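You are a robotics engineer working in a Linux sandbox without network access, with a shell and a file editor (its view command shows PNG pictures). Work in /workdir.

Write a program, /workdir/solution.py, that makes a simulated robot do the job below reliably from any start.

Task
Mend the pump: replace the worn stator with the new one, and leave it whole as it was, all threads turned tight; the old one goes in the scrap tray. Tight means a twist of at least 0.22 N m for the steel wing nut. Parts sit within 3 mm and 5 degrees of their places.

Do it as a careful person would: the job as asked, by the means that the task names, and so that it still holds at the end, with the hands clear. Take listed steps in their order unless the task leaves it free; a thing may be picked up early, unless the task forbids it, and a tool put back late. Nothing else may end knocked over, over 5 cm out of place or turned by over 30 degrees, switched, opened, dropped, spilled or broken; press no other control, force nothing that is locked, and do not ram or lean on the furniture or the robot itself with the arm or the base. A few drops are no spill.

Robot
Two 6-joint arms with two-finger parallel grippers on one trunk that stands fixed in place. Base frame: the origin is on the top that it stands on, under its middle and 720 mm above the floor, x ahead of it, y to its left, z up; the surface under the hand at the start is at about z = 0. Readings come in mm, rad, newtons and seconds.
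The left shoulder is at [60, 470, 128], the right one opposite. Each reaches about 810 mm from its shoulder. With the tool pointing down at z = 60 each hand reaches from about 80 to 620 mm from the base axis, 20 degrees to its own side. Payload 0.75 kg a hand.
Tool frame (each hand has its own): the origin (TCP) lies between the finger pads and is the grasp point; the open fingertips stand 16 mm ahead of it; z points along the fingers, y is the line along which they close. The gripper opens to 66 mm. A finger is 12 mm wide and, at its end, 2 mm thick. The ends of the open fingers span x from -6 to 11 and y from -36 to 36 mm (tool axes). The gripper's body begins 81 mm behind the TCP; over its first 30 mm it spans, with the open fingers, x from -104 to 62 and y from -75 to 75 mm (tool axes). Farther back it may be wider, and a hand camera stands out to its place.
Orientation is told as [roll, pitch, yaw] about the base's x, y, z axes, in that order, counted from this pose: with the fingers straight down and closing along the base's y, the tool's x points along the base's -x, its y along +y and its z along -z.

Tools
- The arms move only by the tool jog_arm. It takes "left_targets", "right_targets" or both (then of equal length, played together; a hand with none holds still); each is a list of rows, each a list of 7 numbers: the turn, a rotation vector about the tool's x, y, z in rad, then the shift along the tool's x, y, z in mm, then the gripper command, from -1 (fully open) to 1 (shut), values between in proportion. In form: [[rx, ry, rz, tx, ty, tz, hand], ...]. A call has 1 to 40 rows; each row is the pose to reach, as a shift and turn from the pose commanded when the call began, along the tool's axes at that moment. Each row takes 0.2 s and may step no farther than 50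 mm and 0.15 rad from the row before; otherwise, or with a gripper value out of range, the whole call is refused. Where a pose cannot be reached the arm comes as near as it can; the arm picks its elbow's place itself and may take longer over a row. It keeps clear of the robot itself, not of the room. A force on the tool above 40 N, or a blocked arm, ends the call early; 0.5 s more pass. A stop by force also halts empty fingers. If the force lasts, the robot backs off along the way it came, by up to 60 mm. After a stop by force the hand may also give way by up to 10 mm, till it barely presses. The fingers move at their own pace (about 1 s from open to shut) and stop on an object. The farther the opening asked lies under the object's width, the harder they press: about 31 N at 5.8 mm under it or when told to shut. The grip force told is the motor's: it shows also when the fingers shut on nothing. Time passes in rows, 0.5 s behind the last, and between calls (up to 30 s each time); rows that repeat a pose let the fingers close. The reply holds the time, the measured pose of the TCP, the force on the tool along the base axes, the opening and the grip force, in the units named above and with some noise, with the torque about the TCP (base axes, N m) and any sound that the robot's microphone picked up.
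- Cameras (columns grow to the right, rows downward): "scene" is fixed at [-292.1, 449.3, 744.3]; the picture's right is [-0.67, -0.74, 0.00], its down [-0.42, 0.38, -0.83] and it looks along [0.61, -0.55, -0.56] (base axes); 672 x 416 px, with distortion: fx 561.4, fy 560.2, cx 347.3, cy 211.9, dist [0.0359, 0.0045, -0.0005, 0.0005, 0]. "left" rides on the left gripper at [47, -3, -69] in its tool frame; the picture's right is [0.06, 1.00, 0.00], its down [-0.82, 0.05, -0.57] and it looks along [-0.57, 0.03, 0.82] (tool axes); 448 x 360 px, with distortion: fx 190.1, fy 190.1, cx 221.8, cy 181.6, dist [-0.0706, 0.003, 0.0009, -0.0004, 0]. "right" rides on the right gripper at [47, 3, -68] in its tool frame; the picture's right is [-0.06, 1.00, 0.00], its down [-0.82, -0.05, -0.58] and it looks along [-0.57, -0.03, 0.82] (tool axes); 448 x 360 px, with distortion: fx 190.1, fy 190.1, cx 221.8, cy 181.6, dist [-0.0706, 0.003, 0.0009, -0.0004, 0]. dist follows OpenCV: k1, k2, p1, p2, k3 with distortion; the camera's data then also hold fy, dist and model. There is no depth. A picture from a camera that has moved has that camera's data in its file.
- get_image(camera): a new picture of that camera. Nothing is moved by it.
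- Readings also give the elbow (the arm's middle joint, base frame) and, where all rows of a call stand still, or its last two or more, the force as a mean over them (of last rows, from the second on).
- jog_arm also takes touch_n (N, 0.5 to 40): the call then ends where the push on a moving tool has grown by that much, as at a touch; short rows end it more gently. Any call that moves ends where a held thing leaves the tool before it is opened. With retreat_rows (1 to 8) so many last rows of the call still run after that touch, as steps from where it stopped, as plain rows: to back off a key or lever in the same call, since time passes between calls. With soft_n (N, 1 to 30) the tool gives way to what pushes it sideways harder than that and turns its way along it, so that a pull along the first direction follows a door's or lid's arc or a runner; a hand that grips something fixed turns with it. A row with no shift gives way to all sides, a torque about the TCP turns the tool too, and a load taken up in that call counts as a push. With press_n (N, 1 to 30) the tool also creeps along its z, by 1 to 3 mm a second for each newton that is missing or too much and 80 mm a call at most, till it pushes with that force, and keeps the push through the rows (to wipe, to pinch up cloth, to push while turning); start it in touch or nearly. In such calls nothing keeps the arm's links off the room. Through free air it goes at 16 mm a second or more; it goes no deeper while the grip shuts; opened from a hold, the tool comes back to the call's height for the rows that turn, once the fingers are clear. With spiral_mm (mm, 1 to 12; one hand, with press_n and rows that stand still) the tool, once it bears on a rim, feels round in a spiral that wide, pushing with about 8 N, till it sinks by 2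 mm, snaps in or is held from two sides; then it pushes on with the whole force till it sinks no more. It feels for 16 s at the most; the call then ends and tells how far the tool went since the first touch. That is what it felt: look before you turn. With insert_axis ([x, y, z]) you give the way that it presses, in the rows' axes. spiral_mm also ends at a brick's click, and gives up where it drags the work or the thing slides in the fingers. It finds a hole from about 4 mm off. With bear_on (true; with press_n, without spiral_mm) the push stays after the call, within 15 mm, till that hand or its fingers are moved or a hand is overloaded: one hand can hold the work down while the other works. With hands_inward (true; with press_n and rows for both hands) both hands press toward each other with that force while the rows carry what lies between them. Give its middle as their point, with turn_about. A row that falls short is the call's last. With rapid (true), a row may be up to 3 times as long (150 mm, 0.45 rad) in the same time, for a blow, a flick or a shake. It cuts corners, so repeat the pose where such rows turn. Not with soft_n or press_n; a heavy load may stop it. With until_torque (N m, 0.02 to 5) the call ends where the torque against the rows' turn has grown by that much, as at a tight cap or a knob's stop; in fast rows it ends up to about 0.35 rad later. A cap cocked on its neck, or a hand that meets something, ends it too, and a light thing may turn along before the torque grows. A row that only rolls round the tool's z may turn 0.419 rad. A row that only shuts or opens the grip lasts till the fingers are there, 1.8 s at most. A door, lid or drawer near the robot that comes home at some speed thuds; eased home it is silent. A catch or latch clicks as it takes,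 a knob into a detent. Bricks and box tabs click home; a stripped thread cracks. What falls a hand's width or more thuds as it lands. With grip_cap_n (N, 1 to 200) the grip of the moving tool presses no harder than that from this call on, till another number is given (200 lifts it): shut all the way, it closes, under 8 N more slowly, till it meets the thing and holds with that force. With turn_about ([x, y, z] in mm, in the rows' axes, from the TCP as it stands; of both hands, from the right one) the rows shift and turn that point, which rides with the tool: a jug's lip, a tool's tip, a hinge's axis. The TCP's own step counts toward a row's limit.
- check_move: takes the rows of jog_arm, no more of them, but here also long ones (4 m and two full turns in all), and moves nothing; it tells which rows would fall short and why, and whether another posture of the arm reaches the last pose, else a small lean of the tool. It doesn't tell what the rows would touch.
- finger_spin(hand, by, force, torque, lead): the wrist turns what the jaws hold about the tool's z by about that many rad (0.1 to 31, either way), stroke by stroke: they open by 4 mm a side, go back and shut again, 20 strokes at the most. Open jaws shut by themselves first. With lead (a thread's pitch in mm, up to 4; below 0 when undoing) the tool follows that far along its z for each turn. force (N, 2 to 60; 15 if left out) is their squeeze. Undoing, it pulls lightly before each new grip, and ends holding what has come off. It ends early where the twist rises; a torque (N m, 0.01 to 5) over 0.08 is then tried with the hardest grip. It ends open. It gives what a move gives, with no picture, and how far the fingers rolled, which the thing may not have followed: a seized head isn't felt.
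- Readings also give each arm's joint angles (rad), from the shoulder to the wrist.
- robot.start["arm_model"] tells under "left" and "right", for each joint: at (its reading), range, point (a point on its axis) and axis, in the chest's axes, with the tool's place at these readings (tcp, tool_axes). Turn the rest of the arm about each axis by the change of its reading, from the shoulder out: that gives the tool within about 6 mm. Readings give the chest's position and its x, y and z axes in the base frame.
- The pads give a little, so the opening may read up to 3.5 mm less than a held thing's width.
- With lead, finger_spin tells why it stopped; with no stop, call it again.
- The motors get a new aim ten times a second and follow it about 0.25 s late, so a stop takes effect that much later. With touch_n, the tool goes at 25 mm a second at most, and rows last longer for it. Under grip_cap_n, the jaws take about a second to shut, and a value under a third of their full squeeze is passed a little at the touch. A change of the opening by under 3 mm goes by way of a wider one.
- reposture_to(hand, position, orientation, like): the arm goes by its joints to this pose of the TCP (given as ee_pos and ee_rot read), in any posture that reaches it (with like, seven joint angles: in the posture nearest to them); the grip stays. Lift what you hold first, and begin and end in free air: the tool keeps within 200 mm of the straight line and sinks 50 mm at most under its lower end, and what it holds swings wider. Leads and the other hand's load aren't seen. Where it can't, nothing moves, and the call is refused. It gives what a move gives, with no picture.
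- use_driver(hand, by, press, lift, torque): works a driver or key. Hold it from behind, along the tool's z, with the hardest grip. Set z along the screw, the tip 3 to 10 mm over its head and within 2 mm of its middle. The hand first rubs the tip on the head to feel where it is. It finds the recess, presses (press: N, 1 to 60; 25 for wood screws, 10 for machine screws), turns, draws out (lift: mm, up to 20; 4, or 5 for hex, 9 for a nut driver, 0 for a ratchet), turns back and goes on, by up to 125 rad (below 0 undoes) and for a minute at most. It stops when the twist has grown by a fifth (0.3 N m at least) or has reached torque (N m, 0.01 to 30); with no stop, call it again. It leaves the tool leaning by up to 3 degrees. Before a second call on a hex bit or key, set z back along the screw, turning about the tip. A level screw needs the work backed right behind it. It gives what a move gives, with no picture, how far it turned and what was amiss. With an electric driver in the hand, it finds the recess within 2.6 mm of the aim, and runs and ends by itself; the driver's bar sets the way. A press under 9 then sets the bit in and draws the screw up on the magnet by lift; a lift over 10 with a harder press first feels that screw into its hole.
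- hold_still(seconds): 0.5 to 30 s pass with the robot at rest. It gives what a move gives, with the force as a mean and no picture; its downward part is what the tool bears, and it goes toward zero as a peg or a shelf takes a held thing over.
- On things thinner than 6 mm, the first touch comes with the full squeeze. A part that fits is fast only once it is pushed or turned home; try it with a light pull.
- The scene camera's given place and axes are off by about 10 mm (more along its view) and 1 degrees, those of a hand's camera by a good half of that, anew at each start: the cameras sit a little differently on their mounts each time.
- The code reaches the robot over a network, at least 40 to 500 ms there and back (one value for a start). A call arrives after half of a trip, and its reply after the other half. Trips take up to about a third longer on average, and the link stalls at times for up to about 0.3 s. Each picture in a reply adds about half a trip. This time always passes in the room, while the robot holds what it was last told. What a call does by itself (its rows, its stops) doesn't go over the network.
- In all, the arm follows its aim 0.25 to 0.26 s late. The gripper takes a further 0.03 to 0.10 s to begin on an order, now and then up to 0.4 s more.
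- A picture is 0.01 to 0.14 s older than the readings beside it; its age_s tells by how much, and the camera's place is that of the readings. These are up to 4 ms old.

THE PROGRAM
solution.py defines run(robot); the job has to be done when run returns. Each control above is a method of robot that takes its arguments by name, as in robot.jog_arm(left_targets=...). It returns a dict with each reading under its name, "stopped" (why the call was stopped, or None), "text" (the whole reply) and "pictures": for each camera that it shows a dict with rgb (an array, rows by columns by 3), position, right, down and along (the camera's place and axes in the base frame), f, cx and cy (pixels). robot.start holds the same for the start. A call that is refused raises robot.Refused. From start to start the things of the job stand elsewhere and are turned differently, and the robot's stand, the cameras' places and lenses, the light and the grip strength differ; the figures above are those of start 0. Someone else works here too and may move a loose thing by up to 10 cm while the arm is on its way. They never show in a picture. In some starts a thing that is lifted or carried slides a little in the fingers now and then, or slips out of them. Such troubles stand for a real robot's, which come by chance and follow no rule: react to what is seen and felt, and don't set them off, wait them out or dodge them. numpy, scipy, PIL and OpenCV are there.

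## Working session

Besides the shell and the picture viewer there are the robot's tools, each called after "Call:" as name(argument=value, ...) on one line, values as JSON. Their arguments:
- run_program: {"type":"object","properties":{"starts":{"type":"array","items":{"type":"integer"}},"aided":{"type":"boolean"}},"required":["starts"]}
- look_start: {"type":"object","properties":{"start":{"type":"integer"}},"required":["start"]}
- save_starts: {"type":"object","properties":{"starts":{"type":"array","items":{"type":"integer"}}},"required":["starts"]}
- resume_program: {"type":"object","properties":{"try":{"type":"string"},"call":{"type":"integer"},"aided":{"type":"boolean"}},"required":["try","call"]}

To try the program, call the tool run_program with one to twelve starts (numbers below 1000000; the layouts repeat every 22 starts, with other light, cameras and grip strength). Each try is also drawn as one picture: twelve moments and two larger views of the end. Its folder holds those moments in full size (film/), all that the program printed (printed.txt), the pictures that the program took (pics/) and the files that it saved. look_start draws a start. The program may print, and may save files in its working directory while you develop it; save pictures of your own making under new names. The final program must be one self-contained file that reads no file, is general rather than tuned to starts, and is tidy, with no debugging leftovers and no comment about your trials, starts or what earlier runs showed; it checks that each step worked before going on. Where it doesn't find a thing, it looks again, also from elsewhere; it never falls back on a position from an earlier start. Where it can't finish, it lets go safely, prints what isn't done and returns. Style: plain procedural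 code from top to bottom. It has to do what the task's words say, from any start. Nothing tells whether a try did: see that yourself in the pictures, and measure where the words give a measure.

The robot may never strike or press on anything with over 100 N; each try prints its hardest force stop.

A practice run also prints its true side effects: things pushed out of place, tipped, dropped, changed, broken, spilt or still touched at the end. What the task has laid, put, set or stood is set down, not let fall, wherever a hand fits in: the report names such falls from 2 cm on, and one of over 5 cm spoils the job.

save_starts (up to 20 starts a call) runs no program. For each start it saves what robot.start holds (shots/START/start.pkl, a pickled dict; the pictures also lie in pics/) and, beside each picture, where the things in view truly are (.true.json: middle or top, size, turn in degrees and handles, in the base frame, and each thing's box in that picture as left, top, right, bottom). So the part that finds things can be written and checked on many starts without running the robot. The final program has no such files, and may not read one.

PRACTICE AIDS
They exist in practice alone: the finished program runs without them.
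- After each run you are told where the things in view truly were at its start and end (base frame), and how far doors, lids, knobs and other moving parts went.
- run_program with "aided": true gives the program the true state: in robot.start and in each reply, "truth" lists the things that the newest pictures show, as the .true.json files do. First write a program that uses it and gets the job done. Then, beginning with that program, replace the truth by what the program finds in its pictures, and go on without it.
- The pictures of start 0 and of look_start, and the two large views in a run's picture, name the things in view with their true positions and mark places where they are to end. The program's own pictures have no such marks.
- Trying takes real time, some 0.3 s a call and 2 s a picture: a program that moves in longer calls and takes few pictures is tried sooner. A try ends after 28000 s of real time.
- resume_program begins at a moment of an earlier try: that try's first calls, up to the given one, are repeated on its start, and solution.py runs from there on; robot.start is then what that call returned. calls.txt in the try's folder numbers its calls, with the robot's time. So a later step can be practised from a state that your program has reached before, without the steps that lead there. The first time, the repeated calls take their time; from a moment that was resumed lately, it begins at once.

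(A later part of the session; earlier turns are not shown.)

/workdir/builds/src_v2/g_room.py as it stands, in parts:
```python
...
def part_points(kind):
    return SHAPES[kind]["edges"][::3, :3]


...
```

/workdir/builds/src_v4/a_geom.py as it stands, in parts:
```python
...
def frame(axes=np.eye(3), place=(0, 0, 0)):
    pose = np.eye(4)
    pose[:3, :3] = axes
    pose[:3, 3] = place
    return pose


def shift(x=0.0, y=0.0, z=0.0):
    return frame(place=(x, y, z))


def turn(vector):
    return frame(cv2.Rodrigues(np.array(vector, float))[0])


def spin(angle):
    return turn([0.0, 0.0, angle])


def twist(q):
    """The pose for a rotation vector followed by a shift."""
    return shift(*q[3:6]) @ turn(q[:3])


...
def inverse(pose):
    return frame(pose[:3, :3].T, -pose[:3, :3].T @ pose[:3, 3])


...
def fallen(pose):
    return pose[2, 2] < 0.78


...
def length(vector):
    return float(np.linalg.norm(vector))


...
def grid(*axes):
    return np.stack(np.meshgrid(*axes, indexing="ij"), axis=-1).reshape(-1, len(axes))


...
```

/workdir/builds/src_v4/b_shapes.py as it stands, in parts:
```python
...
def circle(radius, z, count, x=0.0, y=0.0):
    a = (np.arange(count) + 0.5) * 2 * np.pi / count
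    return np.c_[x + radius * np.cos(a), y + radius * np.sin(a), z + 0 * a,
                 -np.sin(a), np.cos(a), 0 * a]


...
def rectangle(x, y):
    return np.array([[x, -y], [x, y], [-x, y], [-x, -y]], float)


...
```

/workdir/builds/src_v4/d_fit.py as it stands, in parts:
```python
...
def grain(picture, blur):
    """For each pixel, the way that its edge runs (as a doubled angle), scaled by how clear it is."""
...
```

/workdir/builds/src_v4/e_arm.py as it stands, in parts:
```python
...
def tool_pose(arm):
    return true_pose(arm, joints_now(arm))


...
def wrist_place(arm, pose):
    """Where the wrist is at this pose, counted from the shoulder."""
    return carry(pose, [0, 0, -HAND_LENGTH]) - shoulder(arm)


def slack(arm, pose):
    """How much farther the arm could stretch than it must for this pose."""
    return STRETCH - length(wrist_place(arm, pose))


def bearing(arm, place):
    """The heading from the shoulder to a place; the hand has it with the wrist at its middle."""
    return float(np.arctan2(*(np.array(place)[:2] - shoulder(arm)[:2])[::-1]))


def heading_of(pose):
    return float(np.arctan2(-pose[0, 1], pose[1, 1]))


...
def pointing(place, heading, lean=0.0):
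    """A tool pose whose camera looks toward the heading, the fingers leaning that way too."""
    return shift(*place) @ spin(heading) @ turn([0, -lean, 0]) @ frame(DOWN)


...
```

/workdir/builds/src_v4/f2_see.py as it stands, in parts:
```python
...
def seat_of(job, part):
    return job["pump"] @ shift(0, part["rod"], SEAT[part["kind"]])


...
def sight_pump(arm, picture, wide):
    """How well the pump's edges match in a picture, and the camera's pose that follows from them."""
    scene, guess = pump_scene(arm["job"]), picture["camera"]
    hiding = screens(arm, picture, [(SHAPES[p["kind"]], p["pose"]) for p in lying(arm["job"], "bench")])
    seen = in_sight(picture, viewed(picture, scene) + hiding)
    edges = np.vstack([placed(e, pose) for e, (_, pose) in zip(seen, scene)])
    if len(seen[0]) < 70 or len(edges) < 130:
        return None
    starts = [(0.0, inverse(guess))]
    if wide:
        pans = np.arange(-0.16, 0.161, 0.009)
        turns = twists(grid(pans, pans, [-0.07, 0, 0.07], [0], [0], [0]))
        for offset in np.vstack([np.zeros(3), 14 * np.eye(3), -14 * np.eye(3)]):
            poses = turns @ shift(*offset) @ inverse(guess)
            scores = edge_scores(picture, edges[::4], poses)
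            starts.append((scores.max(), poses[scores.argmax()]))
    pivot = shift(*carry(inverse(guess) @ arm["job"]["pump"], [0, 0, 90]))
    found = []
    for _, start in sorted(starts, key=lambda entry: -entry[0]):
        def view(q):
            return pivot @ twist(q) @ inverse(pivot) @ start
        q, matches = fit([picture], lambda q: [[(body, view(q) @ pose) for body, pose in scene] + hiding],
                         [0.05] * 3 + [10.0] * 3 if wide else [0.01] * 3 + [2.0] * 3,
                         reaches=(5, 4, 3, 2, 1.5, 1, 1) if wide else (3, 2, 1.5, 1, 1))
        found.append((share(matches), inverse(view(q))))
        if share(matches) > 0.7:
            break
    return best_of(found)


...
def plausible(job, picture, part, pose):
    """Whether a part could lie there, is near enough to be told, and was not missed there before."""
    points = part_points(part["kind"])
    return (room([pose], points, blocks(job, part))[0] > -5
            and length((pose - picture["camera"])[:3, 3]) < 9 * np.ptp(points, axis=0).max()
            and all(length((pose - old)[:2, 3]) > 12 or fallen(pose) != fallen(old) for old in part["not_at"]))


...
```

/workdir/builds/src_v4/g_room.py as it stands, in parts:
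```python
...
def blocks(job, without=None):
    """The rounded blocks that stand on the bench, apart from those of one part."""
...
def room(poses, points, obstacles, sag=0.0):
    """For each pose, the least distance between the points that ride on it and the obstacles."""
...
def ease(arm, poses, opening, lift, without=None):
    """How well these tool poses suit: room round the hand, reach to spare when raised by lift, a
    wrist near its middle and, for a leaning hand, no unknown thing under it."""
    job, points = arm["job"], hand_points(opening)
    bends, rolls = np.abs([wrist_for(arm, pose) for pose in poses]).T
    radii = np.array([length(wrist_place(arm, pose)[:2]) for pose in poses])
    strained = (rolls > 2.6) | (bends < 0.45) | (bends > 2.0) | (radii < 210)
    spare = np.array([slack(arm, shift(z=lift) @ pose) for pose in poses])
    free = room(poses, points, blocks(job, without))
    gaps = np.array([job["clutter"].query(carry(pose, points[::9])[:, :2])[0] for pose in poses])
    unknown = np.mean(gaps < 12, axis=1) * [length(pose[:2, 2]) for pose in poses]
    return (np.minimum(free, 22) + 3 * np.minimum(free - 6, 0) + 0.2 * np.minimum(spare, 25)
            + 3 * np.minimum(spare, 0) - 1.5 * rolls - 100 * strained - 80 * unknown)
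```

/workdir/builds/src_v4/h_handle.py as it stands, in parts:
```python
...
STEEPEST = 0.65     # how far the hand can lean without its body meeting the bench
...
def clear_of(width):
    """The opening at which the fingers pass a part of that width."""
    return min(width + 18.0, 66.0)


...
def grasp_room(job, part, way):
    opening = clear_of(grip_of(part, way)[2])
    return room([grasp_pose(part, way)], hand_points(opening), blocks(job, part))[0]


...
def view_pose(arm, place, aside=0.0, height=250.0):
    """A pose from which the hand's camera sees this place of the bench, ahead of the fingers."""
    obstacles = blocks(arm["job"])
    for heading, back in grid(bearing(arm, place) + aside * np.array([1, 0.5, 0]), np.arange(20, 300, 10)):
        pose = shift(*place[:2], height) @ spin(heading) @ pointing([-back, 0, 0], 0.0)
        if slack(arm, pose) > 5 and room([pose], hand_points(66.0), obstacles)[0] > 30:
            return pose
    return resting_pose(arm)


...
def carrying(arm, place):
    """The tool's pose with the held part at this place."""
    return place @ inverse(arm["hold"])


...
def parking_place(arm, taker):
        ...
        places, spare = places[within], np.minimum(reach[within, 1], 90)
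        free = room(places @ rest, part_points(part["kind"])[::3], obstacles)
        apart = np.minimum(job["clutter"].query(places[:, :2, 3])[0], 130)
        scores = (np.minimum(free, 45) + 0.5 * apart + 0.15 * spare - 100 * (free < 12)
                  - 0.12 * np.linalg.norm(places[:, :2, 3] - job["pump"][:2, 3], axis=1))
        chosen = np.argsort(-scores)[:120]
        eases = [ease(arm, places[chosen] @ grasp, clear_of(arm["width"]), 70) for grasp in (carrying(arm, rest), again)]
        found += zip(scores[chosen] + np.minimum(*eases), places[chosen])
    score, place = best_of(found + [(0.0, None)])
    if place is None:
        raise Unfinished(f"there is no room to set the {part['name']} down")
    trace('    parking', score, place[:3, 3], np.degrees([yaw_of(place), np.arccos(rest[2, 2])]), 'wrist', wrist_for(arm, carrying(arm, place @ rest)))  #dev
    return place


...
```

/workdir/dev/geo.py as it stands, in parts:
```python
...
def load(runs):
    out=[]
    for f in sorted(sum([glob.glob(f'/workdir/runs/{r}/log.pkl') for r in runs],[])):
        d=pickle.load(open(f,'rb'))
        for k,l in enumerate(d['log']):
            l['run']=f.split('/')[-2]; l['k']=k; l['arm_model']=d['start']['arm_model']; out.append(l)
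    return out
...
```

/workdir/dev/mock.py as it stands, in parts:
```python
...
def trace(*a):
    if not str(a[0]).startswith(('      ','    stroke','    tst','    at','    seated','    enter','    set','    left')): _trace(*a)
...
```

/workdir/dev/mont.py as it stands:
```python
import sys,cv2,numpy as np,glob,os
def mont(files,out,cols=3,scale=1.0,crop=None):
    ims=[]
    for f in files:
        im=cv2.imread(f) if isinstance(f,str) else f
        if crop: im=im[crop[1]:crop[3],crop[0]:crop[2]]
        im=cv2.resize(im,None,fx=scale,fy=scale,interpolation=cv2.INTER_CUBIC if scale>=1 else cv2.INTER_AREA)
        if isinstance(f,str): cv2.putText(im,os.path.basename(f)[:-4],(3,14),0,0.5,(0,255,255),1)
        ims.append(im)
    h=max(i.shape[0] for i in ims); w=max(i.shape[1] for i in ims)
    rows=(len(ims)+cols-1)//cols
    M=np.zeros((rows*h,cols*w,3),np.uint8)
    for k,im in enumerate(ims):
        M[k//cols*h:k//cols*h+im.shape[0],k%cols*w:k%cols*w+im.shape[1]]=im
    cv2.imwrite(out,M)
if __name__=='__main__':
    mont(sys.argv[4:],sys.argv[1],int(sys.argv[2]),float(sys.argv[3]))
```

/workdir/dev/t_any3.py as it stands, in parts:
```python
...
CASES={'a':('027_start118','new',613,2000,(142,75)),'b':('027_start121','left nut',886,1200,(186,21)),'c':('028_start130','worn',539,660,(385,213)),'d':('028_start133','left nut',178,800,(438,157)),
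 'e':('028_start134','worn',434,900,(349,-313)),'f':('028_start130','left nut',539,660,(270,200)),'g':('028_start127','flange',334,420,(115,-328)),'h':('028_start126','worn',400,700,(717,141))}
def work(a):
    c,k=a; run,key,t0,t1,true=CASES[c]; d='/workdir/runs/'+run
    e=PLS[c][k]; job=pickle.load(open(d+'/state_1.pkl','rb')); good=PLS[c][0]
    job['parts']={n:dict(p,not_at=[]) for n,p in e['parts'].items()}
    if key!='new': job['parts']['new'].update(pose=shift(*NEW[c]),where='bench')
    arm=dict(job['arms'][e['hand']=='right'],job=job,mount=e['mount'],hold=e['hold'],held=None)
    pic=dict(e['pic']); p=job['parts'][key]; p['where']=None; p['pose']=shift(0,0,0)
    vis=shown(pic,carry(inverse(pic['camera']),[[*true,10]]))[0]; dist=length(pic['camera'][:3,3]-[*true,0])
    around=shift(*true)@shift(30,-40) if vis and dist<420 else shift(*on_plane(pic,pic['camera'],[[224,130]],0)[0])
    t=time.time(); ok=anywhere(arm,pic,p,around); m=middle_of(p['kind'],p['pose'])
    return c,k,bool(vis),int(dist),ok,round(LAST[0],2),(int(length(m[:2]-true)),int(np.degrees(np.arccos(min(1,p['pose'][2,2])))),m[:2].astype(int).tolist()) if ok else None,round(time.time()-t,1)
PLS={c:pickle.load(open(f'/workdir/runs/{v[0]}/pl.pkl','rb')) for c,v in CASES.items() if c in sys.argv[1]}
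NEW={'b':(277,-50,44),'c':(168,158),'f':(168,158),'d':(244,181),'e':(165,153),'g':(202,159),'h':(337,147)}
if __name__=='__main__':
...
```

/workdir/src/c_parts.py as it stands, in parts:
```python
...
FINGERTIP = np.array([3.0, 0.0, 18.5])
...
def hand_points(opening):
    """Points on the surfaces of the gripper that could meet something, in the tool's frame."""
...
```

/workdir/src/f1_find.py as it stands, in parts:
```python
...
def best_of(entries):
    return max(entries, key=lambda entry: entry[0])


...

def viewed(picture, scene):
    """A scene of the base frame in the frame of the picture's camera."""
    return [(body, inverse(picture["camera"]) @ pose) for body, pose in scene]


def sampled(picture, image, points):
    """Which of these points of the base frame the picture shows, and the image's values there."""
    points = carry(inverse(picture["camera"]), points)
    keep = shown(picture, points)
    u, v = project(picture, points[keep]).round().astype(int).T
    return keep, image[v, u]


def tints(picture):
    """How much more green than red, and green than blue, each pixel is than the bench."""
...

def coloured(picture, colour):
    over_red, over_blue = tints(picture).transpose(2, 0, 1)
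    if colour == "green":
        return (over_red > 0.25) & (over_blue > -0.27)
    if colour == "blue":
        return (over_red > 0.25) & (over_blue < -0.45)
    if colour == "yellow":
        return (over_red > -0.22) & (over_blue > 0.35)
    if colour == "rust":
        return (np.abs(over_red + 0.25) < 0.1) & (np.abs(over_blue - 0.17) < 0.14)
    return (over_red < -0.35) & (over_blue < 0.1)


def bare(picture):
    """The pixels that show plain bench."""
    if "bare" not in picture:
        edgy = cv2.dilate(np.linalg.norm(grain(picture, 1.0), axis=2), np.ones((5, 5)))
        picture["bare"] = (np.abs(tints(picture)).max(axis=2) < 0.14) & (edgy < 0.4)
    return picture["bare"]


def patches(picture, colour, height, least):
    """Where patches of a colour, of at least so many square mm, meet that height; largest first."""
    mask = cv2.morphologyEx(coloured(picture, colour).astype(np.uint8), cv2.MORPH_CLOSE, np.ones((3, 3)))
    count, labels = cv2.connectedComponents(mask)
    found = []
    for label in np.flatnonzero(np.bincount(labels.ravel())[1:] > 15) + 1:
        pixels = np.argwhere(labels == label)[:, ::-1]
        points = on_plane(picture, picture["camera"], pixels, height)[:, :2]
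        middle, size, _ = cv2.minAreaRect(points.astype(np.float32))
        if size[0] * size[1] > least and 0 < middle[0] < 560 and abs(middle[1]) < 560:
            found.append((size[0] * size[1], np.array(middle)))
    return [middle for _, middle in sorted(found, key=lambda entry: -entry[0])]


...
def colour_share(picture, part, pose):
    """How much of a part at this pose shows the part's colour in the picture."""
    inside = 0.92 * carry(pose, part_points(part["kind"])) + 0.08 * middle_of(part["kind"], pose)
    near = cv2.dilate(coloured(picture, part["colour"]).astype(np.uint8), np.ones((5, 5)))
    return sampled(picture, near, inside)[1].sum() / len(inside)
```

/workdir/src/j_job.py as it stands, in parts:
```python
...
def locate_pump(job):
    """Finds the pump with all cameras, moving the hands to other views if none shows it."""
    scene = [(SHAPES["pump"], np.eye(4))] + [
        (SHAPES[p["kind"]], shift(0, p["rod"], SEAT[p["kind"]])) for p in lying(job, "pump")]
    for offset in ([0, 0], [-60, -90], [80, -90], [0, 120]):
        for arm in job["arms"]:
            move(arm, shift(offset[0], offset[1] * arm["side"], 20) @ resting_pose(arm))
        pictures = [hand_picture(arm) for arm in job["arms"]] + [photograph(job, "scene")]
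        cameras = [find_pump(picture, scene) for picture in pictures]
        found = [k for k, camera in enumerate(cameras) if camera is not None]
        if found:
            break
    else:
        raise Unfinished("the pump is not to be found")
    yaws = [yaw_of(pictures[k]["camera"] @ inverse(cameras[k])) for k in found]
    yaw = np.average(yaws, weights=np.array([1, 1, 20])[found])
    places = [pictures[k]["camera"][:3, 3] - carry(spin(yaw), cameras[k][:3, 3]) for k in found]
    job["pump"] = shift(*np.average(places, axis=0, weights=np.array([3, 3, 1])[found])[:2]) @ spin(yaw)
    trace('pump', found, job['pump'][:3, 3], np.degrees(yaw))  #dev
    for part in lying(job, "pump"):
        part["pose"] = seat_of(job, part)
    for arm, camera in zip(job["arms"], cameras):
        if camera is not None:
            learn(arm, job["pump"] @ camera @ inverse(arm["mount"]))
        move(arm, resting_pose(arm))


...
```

```bash
cd /workdir; python3 - <<'E'
def sub(f,a,b):
    s=open(f).read(); assert s.count(a)==1,(f,a,s.count(a)); open(f,'w').write(s.replace(a,b))
sub('src/f2_see.py','''    """Whether a part could lie there, is near enough to be told, and was not missed there before."""
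    points = part_points(part["kind"])
    return (room([pose], points, blocks(job, part))[0] > -5
            and length((pose - picture["camera"])[:3, 3]) < 9 * np.ptp(points, axis=0).max()
            and all(length((pose - old)[:2, 3]) > 12 or fallen(pose) != fallen(old) for old in part["not_at"]))
''','''    """Whether a part could lie there: the place is free, near enough to be told, of the part's
    colour, and not one where the part has been missed before."""
    points = part_points(part["kind"])
    if any(length((pose - old)[:2, 3]) < 12 and fallen(pose) == fallen(old) for old in part["not_at"]):
        return False
    return (room([pose], points, blocks(job, part))[0] > -6
            and length((pose - picture["camera"])[:3, 3]) < 9 * np.ptp(points, axis=0).max()
            and (not part["colour"] or colour_share(picture, part, pose) > 0.15))
''')
sub('src/h_handle.py','''    obstacles = blocks(arm["job"])
    for heading, back in grid(bearing(arm, place) + aside * np.array([1, 0.5, 0]), np.arange(20, 300, 10)):
        pose = shift(*place[:2], height) @ spin(heading) @ pointing([-back, 0, 0], 0.0)
        if slack(arm, pose) > 5 and room([pose], hand_points(66.0), obstacles)[0] > 30:
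            return pose
''','''    obstacles, asides = blocks(arm["job"]), [aside, aside / 2, 0.0, -2.0 * arm["side"]]
    for heading, back in grid(bearing(arm, place) + np.array(asides), np.arange(20, 300, 10)):
        pose = shift(*place[:2], height) @ spin(heading) @ pointing([-back, 0, 0], 0.0)
        within = slack(arm, pose) > 5 and not cramped(arm, pose)
        if within and room([pose], hand_points(66.0), obstacles)[0] > 30:
            return pose
''')
sub('src/e_arm.py','''def bearing(arm, place):''','''def cramped(arm, pose):
    """Whether the wrist is so near the shoulder that the elbow would stand out behind it."""
    return length(wrist_place(arm, pose)[:2]) < 220


def bearing(arm, place):''')
sub('src/g_room.py','''    radii = np.array([length(wrist_place(arm, pose)[:2]) for pose in poses])
    strained = (rolls > 2.6) | (bends < 0.45) | (bends > 2.0) | (radii < 210)
''','''    strained = (rolls > 2.6) | (bends < 0.45) | (bends > 2.0) | [cramped(arm, pose) for pose in poses]
''')
sub('src/j_job.py','[0, 120])','[70, 110])')
sub('dev/t_any3.py',"""'h':('028_start126','worn',400,700,(717,141))}""","""'h':('028_start126','worn',400,700,(717,141)),
 'i':('029_start126','worn',484,700,(378,-42)),'j':('029_start130','worn',480,550,(479,205)),'k':('029_start135','worn',472,800,(450,538)),'l':('029_start134','worn',438,460,(312,-262)),'m':('029_start137','worn',493,540,(233,-416))}""")
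sub('dev/t_any3.py',"""'h':(337,147)}""","""'h':(337,147),'i':(337,147),'j':(168,158),'k':(214,215),'l':(167,153),'m':(313,222)}""")
sub('dev/t_any3.py',"""    if key!='new':""","""    job['parts']['worn']['colour']='rust'
    if key!='new':""")
E
timeout 570 python3 dev/t_any3.py cehijklm
```

```text
c ('028_start130', 'worn') n 9 visible 2 found 3 [np.float64(0.73), np.float64(0.76), np.float64(0.87)] {89, 90} cpu 0.4 best miss [0.0, 0.0, 0.0, 0.0]
e ('028_start134', 'worn') n 37 visible 22 found 9 [np.float64(0.84), np.float64(0.79), np.float64(0.81), np.float64(0.84), np.float64(0.78), np.float64(0.78), np.float64(0.79), np.float64(0.79), np.float64(0.78)] {89, 90} cpu 0.9 best miss [np.float64(0.49), np.float64(0.54), np.float64(0.55), np.float64(0.6)]
   FALSE ('e', 37, False, 424, True, np.float64(0.72), (647, 89, [273, 329]), 1.1)
   missed ('e', 59, True, 327, False, np.float64(0.4), None, 1.1)
   missed ('e', 60, True, 236, False, np.float64(0.46), None, 3.1)
   missed ('e', 61, True, 236, False, np.float64(0.41), None, 3.1)
   missed ('e', 62, True, 326, False, 0.0, None, 0.0)
   missed ('e', 63, True, 235, False, np.float64(0.41), None, 2.8)
   missed ('e', 64, True, 235, False, np.float64(0.4), None, 2.8)
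   missed ('e', 65, True, 327, False, 0.0, None, 0.0)
   missed ('e', 66, True, 236, False, np.float64(0.48), None, 1.9)
   missed ('e', 67, True, 236, False, np.float64(0.48), None, 1.8)
h ('028_start126', 'worn') n 17 visible 2 found 0 [] set() cpu 0.3 best miss [0.0, 0.0, np.float64(0.49), np.float64(0.58)]
i ('029_start126', 'worn') n 11 visible 9 found 7 [np.float64(0.69), np.float64(0.62), np.float64(0.62), np.float64(0.7), np.float64(0.86), np.float64(0.83), np.float64(0.81)] {0} cpu 0.9 best miss [0.0, 0.0, np.float64(0.57), np.float64(0.59)]
   missed ('i', 36, True, 380, False, np.float64(0.59), None, 1.2)
j ('029_start130', 'worn') n 8 visible 6 found 6 [np.float64(0.7), np.float64(0.71), np.float64(0.71), np.float64(0.82), np.float64(0.71), np.float64(0.7)] {89, 90, 91} cpu 0.8 best miss [0.0, 0.0]
k ('029_start135', 'worn') n 34 visible 13 found 2 [np.float64(0.76), np.float64(0.81)] {89, 91} cpu 0.2 best miss [np.float64(0.47), np.float64(0.48), np.float64(0.52), np.float64(0.53)]
l ('029_start134', 'worn') n 2 visible 2 found 1 [np.float64(0.92)] {89} cpu 0.9 best miss [np.float64(0.44)]
m ('029_start137', 'worn') n 4 visible 1 found 1 [np.float64(0.86)] {0} cpu 0.4 best miss [0.0, 0.0, 0.0]
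```

```bash
cd /workdir; cat > /tmp/v.py <<'E'
exec(open('/workdir/dev/lib.py').read())
ims=[]
for run,k in (('028_start134',37),('028_start134',60),('029_start126',36)):
    l=pickle.load(open(f'/workdir/runs/{run}/pl.pkl','rb'))[k]; p=dict(l['pic'])
    ims+= [p['rgb'][:,:,::-1].copy(), np.dstack([coloured(p,'rust')*255]*3).astype(np.uint8)]
mont(ims,'/tmp/m.png',2,1.3)
E
python3 /tmp/v.py
```

```text
(no output)
```

View /tmp/m.png

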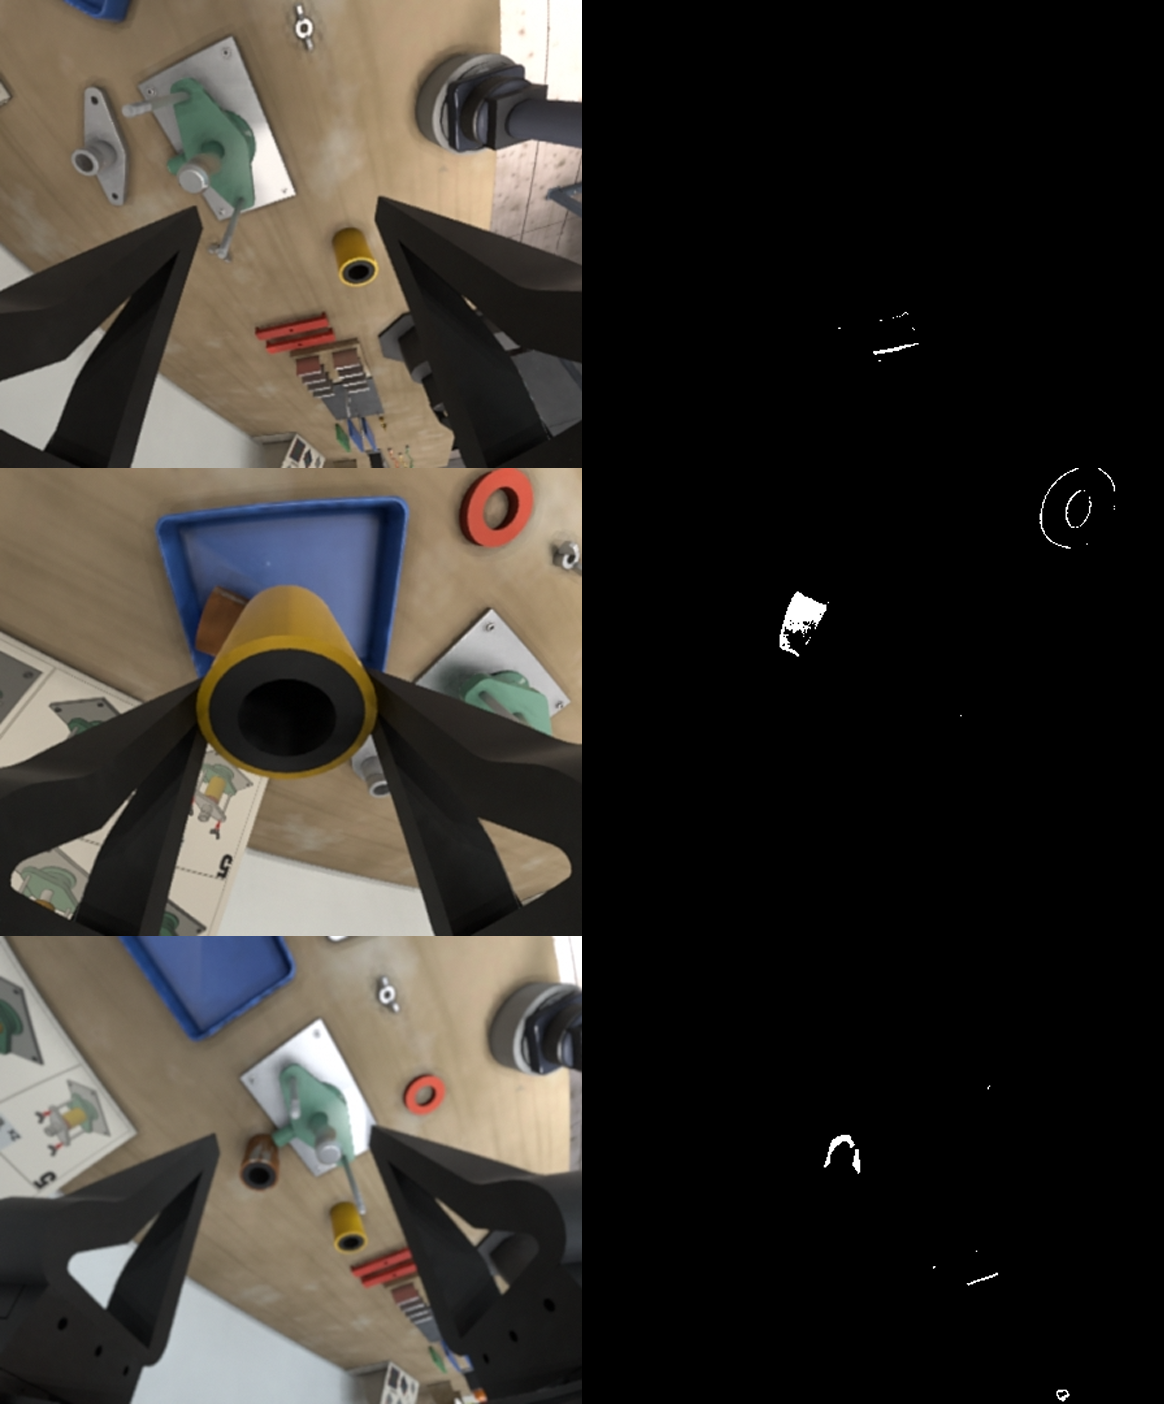

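```bash
cd /workdir; python3 - <<'E'
def sub(f,a,b):
    s=open(f).read(); assert s.count(a)==1,(f,a,s.count(a)); open(f,'w').write(s.replace(a,b))
sub('src/f1_find.py','''def coloured(picture, colour):
''','''def widened(mask):
    return cv2.dilate(mask.astype(np.uint8), np.ones((5, 5))) > 0


def coloured(picture, colour):
''')
sub('src/f1_find.py','''    if colour == "rust":
        return (np.abs(over_red + 0.25) < 0.1) & (np.abs(over_blue - 0.17) < 0.14)
    return (over_red < -0.35) & (over_blue < 0.1)
''','''    red = (over_red < -0.35) & (over_blue < 0.1)
    if colour == "rust":
        return (np.abs(over_red + 0.25) < 0.1) & (np.abs(over_blue - 0.17) < 0.14) & ~widened(red)
    return red
''')
sub('src/f1_find.py','''    near = cv2.dilate(coloured(picture, part["colour"]).astype(np.uint8), np.ones((5, 5)))
    return sampled(picture, near, inside)[1].sum() / len(inside)
''','''    return sampled(picture, widened(coloured(picture, part["colour"])), inside)[1].sum() / len(inside)
''')
sub('src/f1_find.py','''        edgy = cv2.dilate(np.linalg.norm(grain(picture, 1.0), axis=2), np.ones((5, 5)))
        picture["bare"] = (np.abs(tints(picture)).max(axis=2) < 0.14) & (edgy < 0.4)
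''','''        edgy = widened(np.linalg.norm(grain(picture, 1.0), axis=2) > 0.4)
        picture["bare"] = (np.abs(tints(picture)).max(axis=2) < 0.14) & ~edgy
''')
E
timeout 570 python3 dev/t_any3.py cehijklm | grep -v missed | sed 's/np.float64//g'; python3 dev/build.py /tmp/b.py; awk 'length>110{print FILENAME":"FNR": "$0}' /tmp/b.py
```

```text
c ('028_start130', 'worn') n 9 visible 2 found 3 [(0.73), (0.76), (0.87)] {89, 90, 91} cpu 0.4 best miss [0.0, 0.0, 0.0, 0.0]
e ('028_start134', 'worn') n 37 visible 22 found 9 [(0.84), (0.79), (0.81), (0.84), (0.78), (0.78), (0.79), (0.79), (0.78)] {89, 90} cpu 0.8 best miss [(0.46), (0.48), (0.48), (0.49)]
h ('028_start126', 'worn') n 17 visible 2 found 0 [] set() cpu 0.3 best miss [0.0, 0.0, 0.0, 0.0]
i ('029_start126', 'worn') n 11 visible 9 found 7 [(0.69), (0.62), (0.62), (0.7), (0.86), (0.83), (0.81)] {0} cpu 1.0 best miss [0.0, 0.0, (0.57), (0.59)]
j ('029_start130', 'worn') n 8 visible 6 found 6 [(0.7), (0.71), (0.71), (0.82), (0.71), (0.7)] {89, 90, 91} cpu 0.9 best miss [0.0, 0.0]
k ('029_start135', 'worn') n 34 visible 13 found 2 [(0.76), (0.81)] {89, 91} cpu 0.2 best miss [0.0, 0.0, 0.0, 0.0]
l ('029_start134', 'worn') n 2 visible 2 found 1 [(0.92)] {89} cpu 1.0 best miss [(0.44)]
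m ('029_start137', 'worn') n 4 visible 1 found 1 [(0.86)] {0} cpu 0.3 best miss [0.0, 0.0, 0.0]
2020 lines; longest 121 ; over 110: 12
/tmp/b.py:205:     rims = [circle(radius, z, count) for z in (0, 72) for radius, count in ((25.9, 44), (22.6, 36), (14.3, 28))]
/tmp/b.py:225:     walls = [rectangle(1, 64) + [x, 0] for x in (-77, 77)] + [rectangle(78, 1) + [0, y] for y in (-62.5, 62.5)]
/tmp/b.py:628:         trust = np.repeat(1 / (1 + (miss ** 2).sum(axis=1) / 60) if len(joints) > 6 else np.ones(len(miss)), 6)
/tmp/b.py:924:             q, matches = fit([picture], lambda q: [[(body, start @ twist(q) @ place) for body, place in scene]],
/tmp/b.py:1143:             q, matches = fit([picture], lambda q: [[(body, start @ twist(q))]], (0.03, 0.03, 0.3, 3.0, 3.0, 3.0))
/tmp/b.py:1178:         apart = np.hypot(np.maximum(beside, 0), np.maximum(above, 0)) + np.minimum(np.maximum(beside, above), 0)
/tmp/b.py:1194:     return frame((spin(sweep * t) @ start @ turn(swing * t))[:3, :3], start[:3, 3] + t * (end[:3, 3] - start[:3, 3]))
/tmp/b.py:1352:     hand = middle @ turn([tilt, 0, 0]) @ pointing([0, 0, 0], 0.0, lean) @ shift(-ahead, 0, depth - FINGERTIP[2])
/tmp/b.py:1395:     leans = [(0.0, lean)] + [(8 + 10 * abs(more), lean + more) for more in (-0.5, -0.34, -0.17, 0.17, 0.34, 0.5)
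/tmp/b.py:1471:         if length(part["pose"][:3, 3] - expected) > 25 or grasp_room(arm["job"], part, way) < min(space - 4, 8):
/tmp/b.py:1584:         eases = [ease(arm, places[chosen] @ grasp, clear_of(arm["width"]), 70) for grasp in (carrying(arm, rest), again)]
/tmp/b.py:1738:     return shift(*seat_of(arm["job"], nut)[:2, 3], height) @ spin(heading_of(tool_pose(arm)) + np.pi / 2 + lag)
```

```bash
cd /workdir; python3 - <<'E'
def sub(f,a,b):
    s=open(f).read(); assert s.count(a)==1,(f,a,s.count(a)); open(f,'w').write(s.replace(a,b))
sub('src/c_parts.py','''    rims = [circle(radius, z, count) for z in (0, 72) for radius, count in ((25.9, 44), (22.6, 36), (14.3, 28))]
''','''    rims = [circle(radius, z, count) for z in (0, 72)
            for radius, count in ((25.9, 44), (22.6, 36), (14.3, 28))]
''')
sub('src/c_parts.py','''    walls = [rectangle(1, 64) + [x, 0] for x in (-77, 77)] + [rectangle(78, 1) + [0, y] for y in (-62.5, 62.5)]
''','''    walls = [rectangle(1, 64) + [x, 0] for x in (-77, 77)]
    walls += [rectangle(78, 1) + [0, y] for y in (-62.5, 62.5)]
''')
sub('src/e_arm.py','''        trust = np.repeat(1 / (1 + (miss ** 2).sum(axis=1) / 60) if len(joints) > 6 else np.ones(len(miss)), 6)
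''','''        doubt = (miss ** 2).sum(axis=1) / 60 * (len(joints) > 6)
        trust = np.repeat(1 / (1 + doubt), 6)
''')
sub('src/f1_find.py','''            q, matches = fit([picture], lambda q: [[(body, start @ twist(q) @ place) for body, place in scene]],
                             [0.06] * 3 + [15.0] * 3, reaches=(5, 5, 4, 4, 3, 2, 1.5, 1, 1))
''','''            q, matches = fit([picture], lambda q: [moved_by(start @ twist(q), scene)],
                             [0.06] * 3 + [15.0] * 3, reaches=(5, 5, 4, 4, 3, 2, 1.5, 1, 1))
''')
sub('src/f1_find.py','''def viewed(picture, scene):
    """A scene of the base frame in the frame of the picture's camera."""
    return [(body, inverse(picture["camera"]) @ pose) for body, pose in scene]
''','''def moved_by(motion, scene):
    return [(body, motion @ pose) for body, pose in scene]


def viewed(picture, scene):
    """A scene of the base frame in the frame of the picture's camera."""
    return moved_by(inverse(picture["camera"]), scene)
''')
sub('src/f2_see.py','''lambda q: [[(body, view(q) @ pose) for body, pose in scene] + hiding],''','''lambda q: [moved_by(view(q), scene) + hiding],''')
sub('src/f2_see.py','''            q, matches = fit([picture], lambda q: [[(body, start @ twist(q))]], (0.03, 0.03, 0.3, 3.0, 3.0, 3.0))
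''','''            q, matches = fit([picture], lambda q: [[(body, start @ twist(q))]], [0.03, 0.03, 0.3] + [3.0] * 3)
''')
sub('src/g_room.py','''        apart = np.hypot(np.maximum(beside, 0), np.maximum(above, 0)) + np.minimum(np.maximum(beside, above), 0)
        least = np.minimum(least, apart.min(axis=1))
''','''        outside = np.hypot(np.maximum(beside, 0), np.maximum(above, 0))
        inside = np.minimum(np.maximum(beside, above), 0)
        least = np.minimum(least, (outside + inside).min(axis=1))
''')
sub('src/g_room.py','''    return frame((spin(sweep * t) @ start @ turn(swing * t))[:3, :3], start[:3, 3] + t * (end[:3, 3] - start[:3, 3]))
''','''    attitude = spin(sweep * t) @ start @ turn(swing * t)
    return frame(attitude[:3, :3], start[:3, 3] + t * (end[:3, 3] - start[:3, 3]))
''')
sub('src/h_handle.py','''    hand = middle @ turn([tilt, 0, 0]) @ pointing([0, 0, 0], 0.0, lean) @ shift(-ahead, 0, depth - FINGERTIP[2])
''','''    slant = turn([tilt, 0, 0]) @ pointing([0, 0, 0], 0.0, lean)
    hand = middle @ slant @ shift(-ahead, 0, depth - FINGERTIP[2])
''')
sub('src/h_handle.py','''    leans = [(0.0, lean)] + [(8 + 10 * abs(more), lean + more) for more in (-0.5, -0.34, -0.17, 0.17, 0.34, 0.5)
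                             if loose and lean + more < STEEPEST]
''','''    leans = [(0.0, lean)]
    leans += [(8 + 10 * abs(more), lean + more) for more in (-0.5, -0.34, -0.17, 0.17, 0.34, 0.5)
              if loose and lean + more < STEEPEST]
''')
sub('src/h_handle.py','''        if length(part["pose"][:3, 3] - expected) > 25 or grasp_room(arm["job"], part, way) < min(space - 4, 8):
''','''        moved = length(part["pose"][:3, 3] - expected)
        if moved > 25 or grasp_room(arm["job"], part, way) < min(space - 4, 8):
''')
sub('src/h_handle.py','''        eases = [ease(arm, places[chosen] @ grasp, clear_of(arm["width"]), 70) for grasp in (carrying(arm, rest), again)]
''','''        eases = [ease(arm, places[chosen] @ grasp, clear_of(arm["width"]), 70)
                 for grasp in (carrying(arm, rest), again)]
''')
sub('src/i_nuts.py','''    return shift(*seat_of(arm["job"], nut)[:2, 3], height) @ spin(heading_of(tool_pose(arm)) + np.pi / 2 + lag)
''','''    yaw = heading_of(tool_pose(arm)) + np.pi / 2 + lag
    return shift(*seat_of(arm["job"], nut)[:2, 3], height) @ spin(yaw)
''')
E
python3 dev/build.py /tmp/b.py; cat > dev/lint.py <<'E'
import ast,sys,collections,builtins
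src=open(sys.argv[1]).read(); t=ast.parse(src)
loads=collections.Counter(n.id for n in ast.walk(t) if isinstance(n,ast.Name) and isinstance(n.ctx,ast.Load))
top=set()
for n in t.body:
    if isinstance(n,(ast.FunctionDef,ast.ClassDef)):
        if n.name in top: print('redefined',n.name)
        top.add(n.name)
    elif isinstance(n,ast.Assign): top|={x.id for x in ast.walk(n) if isinstance(x,ast.Name) and isinstance(x.ctx,ast.Store) and x.id.isupper()}
    elif isinstance(n,(ast.Import,ast.ImportFrom)): top|={(a.asname or a.name) for a in n.names}
print('unused top',[n for n in top if not loads[n]])
for f in t.body:
    if isinstance(f,ast.FunctionDef):
        st={x.id for x in ast.walk(f) if isinstance(x,ast.Name) and isinstance(x.ctx,ast.Store)}|{a.arg for x in ast.walk(f) if isinstance(x,ast.arguments) for a in x.args+([x.vararg] if x.vararg else [])+([x.kwarg] if x.kwarg else [])}|{x.name for x in ast.walk(f) if isinstance(x,(ast.FunctionDef,ast.ExceptHandler)) and x is not f and x.name}
        ld={x.id for x in ast.walk(f) if isinstance(x,ast.Name) and isinstance(x.ctx,ast.Load)}
        if st-ld-{'_'}: print(f.name,'unused',st-ld-{'_'})
        if st&top: print(f.name,'shadows',st&top)
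        if ld-st-top-set(dir(builtins)): print(f.name,'undefined',ld-st-top-set(dir(builtins)))
E
python3 dev/lint.py /tmp/b.py
```

```text
2034 lines; longest 110 ; over 110: 0
unused top ['run']
hidden shadows {'enter'}
edges_from shadows {'bearing'}
contrast_across shadows {'grid'}
fit shadows {'nudge'}
learn shadows {'nudge'}
way_to shadows {'roll'}
patches unused {'count'}
match_part shadows {'screens'}
parking_place unused {'score'}
```

```bash
cd /workdir; python3 - <<'E'
import re
def sub(f,a,b,n=1):
    s=open(f).read(); assert s.count(a)==n,(f,a,s.count(a)); open(f,'w').write(s.replace(a,b))
def infun(f,name,old,new):
    s=open(f).read(); m=re.search(r'^def %s\(.*?(?=^\n\n|\Z)'%name,s,re.S|re.M)
    body=re.sub(r'\b%s\b'%old,new,m.group(0)); open(f,'w').write(s[:m.start()]+body+s[m.end():])
infun('src/d_fit.py','hidden','enter','first'); infun('src/d_fit.py','hidden','leave','last')
infun('src/d_fit.py','edges_from','bearing','toward')
infun('src/d_fit.py','contrast_across','grid','marks')
infun('src/d_fit.py','fit','nudges','probes'); infun('src/d_fit.py','fit','nudge','probe'); infun('src/d_fit.py','fit','nudged','probed')
infun('src/e_arm.py','learn','nudge','probe')
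infun('src/e_arm.py','way_to','roll','rolled')
infun('src/f1_find.py','match_part','screens','hiding')
sub('src/f1_find.py','count, labels = cv2.connectedComponents(mask)','labels = cv2.connectedComponents(mask)[1]')
sub('src/h_handle.py','score, place = best_of(found + [(0.0, None)])','place = best_of(found + [(0.0, None)])[1]')
sub('src/h_handle.py',"trace('    parking', score, ","trace('    parking', ")
E
python3 dev/build.py /tmp/b.py; python3 dev/lint.py /tmp/b.py; diff <(cat builds/src_v4/*.py) <(cat src/*.py) | grep '^[<>]' | cut -c1-170 | head -150; cd /tmp/mk; timeout 500 python3 /workdir/dev/mock.py 3 > mock3.txt 2>&1; tail -3 mock3.txt; grep -c "GRIP True" mock3.txt; grep "GRIP False\|Error\|Stopped" mock3.txt
```

```text
2034 lines; longest 110 ; over 110: 0
unused top ['run']
<     rims = [circle(radius, z, count) for z in (0, 72) for radius, count in ((25.9, 44), (22.6, 36), (14.3, 28))]
>     rims = [circle(radius, z, count) for z in (0, 72)
>             for radius, count in ((25.9, 44), (22.6, 36), (14.3, 28))]
<     walls = [rectangle(1, 64) + [x, 0] for x in (-77, 77)] + [rectangle(78, 1) + [0, y] for y in (-62.5, 62.5)]
>     walls = [rectangle(1, 64) + [x, 0] for x in (-77, 77)]
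>     walls += [rectangle(78, 1) + [0, y] for y in (-62.5, 62.5)]
< BULK = {"pump": [(0, 0, 60, 95, 0, 9), (0, 0, 0, 20, 38, 44), (0, 0, 0, 62, 16, 44), (0, 0, 72, 0, 14, 40),
> BULK = {"pump": [(0, 0, 60, 95, 0, 9), (0, 0, 0, 20, 38, 44), (0, 0, 0, 62, 16, 44), (0, 0, 63, 0, 12, 40),
<         enter = np.where(slope < 0, cut, 0.0).max(axis=1)
<         leave = np.where(slope >= 0, cut, 1.0).min(axis=1)
<         covered |= np.maximum(enter, 0.0) < np.minimum(leave, 1.0)
>         first = np.where(slope < 0, cut, 0.0).max(axis=1)
>         last = np.where(slope >= 0, cut, 1.0).min(axis=1)
>         covered |= np.maximum(first, 0.0) < np.minimum(last, 1.0)
<         bearing = np.arctan2(eye[1] - y, eye[0] - x)
>         toward = np.arctan2(eye[1] - y, eye[0] - x)
<         for a in (bearing - half, bearing + half):
>         for a in (toward - half, toward + half):
<     grid = np.r_[steps[0] - 0.5, steps, steps[-1] + 0.5]
<     line_of = pixels[:, None] + grid[None, :, None] * normals[:, None]
>     marks = np.r_[steps[0] - 0.5, steps, steps[-1] + 0.5]
>     line_of = pixels[:, None] + marks[None, :, None] * normals[:, None]
<     nudges = np.diag(spread * 1e-3)
>     probes = np.diag(spread * 1e-3)
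<         nudged = [scenes_at(q + nudge) for nudge in nudges]
>         probed = [scenes_at(q + probe) for probe in probes]
<                                     for other in nudged]).T * 1e3)
>                                     for other in probed]).T * 1e3)
<         slopes = np.array([(miss - rests(arm["errors"] + nudge, chosen) / noise).ravel() * 1e3
<                            for nudge in np.diag(ERROR_SPREAD * 1e-3)])
<         trust = np.repeat(1 / (1 + (miss ** 2).sum(axis=1) / 60) if len(joints) > 6 else np.ones(len(miss)), 6)
>         slopes = np.array([(miss - rests(arm["errors"] + probe, chosen) / noise).ravel() * 1e3
>                            for probe in np.diag(ERROR_SPREAD * 1e-3)])
>         doubt = (miss ** 2).sum(axis=1) / 60 * (len(joints) > 6)
>         trust = np.repeat(1 / (1 + doubt), 6)
> def cramped(arm, pose):
>     """Whether the wrist is so near the shoulder that the elbow would stand out behind it."""
>     return length(wrist_place(arm, pose)[:2]) < 220
> 
> 
<     roll = (end[5] - start[5]) * np.sign(arm["axes"][5] @ arm["tool"][:3, 2])
<     swing = untwist(inverse(first) @ last @ spin(-roll))[:3]
>     rolled = (end[5] - start[5]) * np.sign(arm["axes"][5] @ arm["tool"][:3, 2])
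>     swing = untwist(inverse(first) @ last @ spin(-rolled))[:3]
<                     length(swing + [0, 0, roll]) / 0.12, length(swing) / 0.12, abs(roll) / 0.2)) + 1
>                     length(swing + [0, 0, rolled]) / 0.12, length(swing) / 0.12, abs(rolled) / 0.2)) + 1
<         poses = [frame((first @ turn(swing * t) @ spin(roll * t))[:3, :3],
>         poses = [frame((first @ turn(swing * t) @ spin(rolled * t))[:3, :3],
> def moved_by(motion, scene):
>     return [(body, motion @ pose) for body, pose in scene]
> 
> 
<     return [(body, inverse(picture["camera"]) @ pose) for body, pose in scene]
>     return moved_by(inverse(picture["camera"]), scene)
> def widened(mask):
>     return cv2.dilate(mask.astype(np.uint8), np.ones((5, 5))) > 0
> 
> 
<     return (over_red < -0.35) & (over_blue < 0.1)
>     red = (over_red < -0.35) & (over_blue < 0.1)
>     if colour == "rust":
>         return (np.abs(over_red + 0.25) < 0.1) & (np.abs(over_blue - 0.17) < 0.14) & ~widened(red)
>     return red
<         edgy = cv2.dilate(np.linalg.norm(grain(picture, 1.0), axis=2), np.ones((5, 5)))
<         picture["bare"] = (np.abs(tints(picture)).max(axis=2) < 0.14) & (edgy < 0.4)
>         edgy = widened(np.linalg.norm(grain(picture, 1.0), axis=2) > 0.4)
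>         picture["bare"] = (np.abs(tints(picture)).max(axis=2) < 0.14) & ~edgy
<     count, labels = cv2.connectedComponents(mask)
>     labels = cv2.connectedComponents(mask)[1]
<             q, matches = fit([picture], lambda q: [[(body, start @ twist(q) @ place) for body, place in scene]],
>             q, matches = fit([picture], lambda q: [moved_by(start @ twist(q), scene)],
< def match_part(picture, part, pose, screens):
> def match_part(picture, part, pose, hiding):
<     q, [(count, match), *_] = fit([picture], lambda q: [[(body, to_camera @ moved(q))] + screens], spread)
>     q, [(count, match), *_] = fit([picture], lambda q: [[(body, to_camera @ moved(q))] + hiding], spread)
<     colour = "yellow" if kind == "stator" else part["colour"]
<     if colour:
<         inside = 0.92 * carry(moved(q), body["edges"][:, :3]) + 0.08 * middle_of(kind, moved(q))
<         near = cv2.dilate(coloured(picture, colour).astype(np.uint8), np.ones((5, 5)))
<         if (sampled(picture, near, inside)[1].sum() > 0.12 * count) != (colour == part["colour"]):
<             return 0.0, pose
> 
> 
> def colour_share(picture, part, pose):
>     """How much of a part at this pose shows the part's colour in the picture."""
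>     inside = 0.92 * carry(pose, part_points(part["kind"])) + 0.08 * middle_of(part["kind"], pose)
>     return sampled(picture, widened(coloured(picture, part["colour"])), inside)[1].sum() / len(inside)
<         q, matches = fit([picture], lambda q: [[(body, view(q) @ pose) for body, pose in scene] + hiding],
>         q, matches = fit([picture], lambda q: [moved_by(view(q), scene) + hiding],
<     """Whether a part could lie there, is near enough to be told, and was not missed there before."""
>     """Whether a part could lie there: the place is free, near enough to be told, of the part's
>     colour, and not one where the part has been missed before."""
<     return (room([pose], points, blocks(job, part))[0] > -5
>     if any(length((pose - old)[:2, 3]) < 12 and fallen(pose) == fallen(old) for old in part["not_at"]):
>         return False
>     return (room([pose], points, blocks(job, part))[0] > -6
<             and all(length((pose - old)[:2, 3]) > 12 or fallen(pose) != fallen(old) for old in part["not_at"]))
>             and (not part["colour"] or colour_share(picture, part, pose) > 0.15))
<             q, matches = fit([picture], lambda q: [[(body, start @ twist(q))]], (0.03, 0.03, 0.3, 3.0, 3.0, 3.0))
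>             q, matches = fit([picture], lambda q: [[(body, start @ twist(q))]], [0.03, 0.03, 0.3] + [3.0] * 3)
<         apart = np.hypot(np.maximum(beside, 0), np.maximum(above, 0)) + np.minimum(np.maximum(beside, above), 0)
<         least = np.minimum(least, apart.min(axis=1))
>         outside = np.hypot(np.maximum(beside, 0), np.maximum(above, 0))
>         inside = np.minimum(np.maximum(beside, above), 0)
>         least = np.minimum(least, (outside + inside).min(axis=1))
<     return frame((spin(sweep * t) @ start @ turn(swing * t))[:3, :3], start[:3, 3] + t * (end[:3, 3] - start[:3, 3]))
>     attitude = spin(sweep * t) @ start @ turn(swing * t)
>     return frame(attitude[:3, :3], start[:3, 3] + t * (end[:3, 3] - start[:3, 3]))
<     radii = np.array([length(wrist_place(arm, pose)[:2]) for pose in poses])
<     strained = (rolls > 2.6) | (bends < 0.45) | (bends > 2.0) | (radii < 210)
>     strained = (rolls > 2.6) | (bends < 0.45) | (bends > 2.0) | [cramped(arm, pose) for pose in poses]
<     hand = middle @ turn([tilt, 0, 0]) @ pointing([0, 0, 0], 0.0, lean) @ shift(-ahead, 0, depth - FINGERTIP[2])
>     slant = turn([tilt, 0, 0]) @ pointing([0, 0, 0], 0.0, lean)
>     hand = middle @ slant @ shift(-ahead, 0, depth - FINGERTIP[2])
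<     leans = [(0.0, lean)] + [(8 + 10 * abs(more), lean + more) for more in (-0.5, -0.34, -0.17, 0.17, 0.34, 0.5)
<                              if loose and lean + more < STEEPEST]
>     leans = [(0.0, lean)]
>     leans += [(8 + 10 * abs(more), lean + more) for more in (-0.5, -0.34, -0.17, 0.17, 0.34, 0.5)
>               if loose and lean + more < STEEPEST]
<     obstacles = blocks(arm["job"])
<     for heading, back in grid(bearing(arm, place) + aside * np.array([1, 0.5, 0]), np.arange(20, 300, 10)):
>     obstacles, asides = blocks(arm["job"]), [aside, aside / 2, 0.0, -2.0 * arm["side"]]
>     for heading, back in grid(bearing(arm, place) + np.array(asides), np.arange(20, 300, 10)):
<         if slack(arm, pose) > 5 and room([pose], hand_points(66.0), obstacles)[0] > 30:
>         within = slack(arm, pose) > 5 and not cramped(arm, pose)
>         if within and room([pose], hand_points(66.0), obstacles)[0] > 30:
<         if length(part["pose"][:3, 3] - expected) > 25 or grasp_room(arm["job"], part, way) < min(space - 4, 8):
>         moved = length(part["pose"][:3, 3] - expected)
>         if moved > 25 or grasp_room(arm["job"], part, way) < min(space - 4, 8):
<         eases = [ease(arm, places[chosen] @ grasp, clear_of(arm["width"]), 70) for grasp in (carrying(arm, rest), again)]
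>         eases = [ease(arm, places[chosen] @ grasp, clear_of(arm["width"]), 70)
>                  for grasp in (carrying(arm, rest), again)]
<     score, place = best_of(found + [(0.0, None)])
>     place = best_of(found + [(0.0, None)])[1]
<     trace('    parking', score, place[:3, 3], np.degrees([yaw_of(place), np.arccos(rest[2, 2])]), 'wrist', wrist_for(arm, carrying(arm, place @ rest)))  #dev
>     trace('    parking', place[:3, 3], np.degrees([yaw_of(place), np.arccos(rest[2, 2])]), 'wrist', wrist_for(arm, carrying(arm, place @ rest)))  #dev
<     return shift(*seat_of(arm["job"], nut)[:2, 3], height) @ spin(heading_of(tool_pose(arm)) + np.pi / 2 + lag)
>     yaw = heading_of(tool_pose(arm)) + np.pi / 2 + lag
>     return shift(*seat_of(arm["job"], nut)[:2, 3], height) @ spin(yaw)
<     for offset in ([0, 0], [-60, -90], [80, -90], [0, 120]):
>     for offset in ([0, 0], [-60, -90], [80, -90], [70, 110]):
<     job["parts"] = {"worn": new_part("worn stator", "stator", None, "pump"),
>     job["parts"] = {"worn": new_part("worn stator", "stator", "rust", "pump"),
    travel left [277.0 62.0 245.2] [230.2 299.9 298.0] head -68.75 room 57.37 slack 155.75
   cpu 37.89
total 739.0000000000015 423
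13
```

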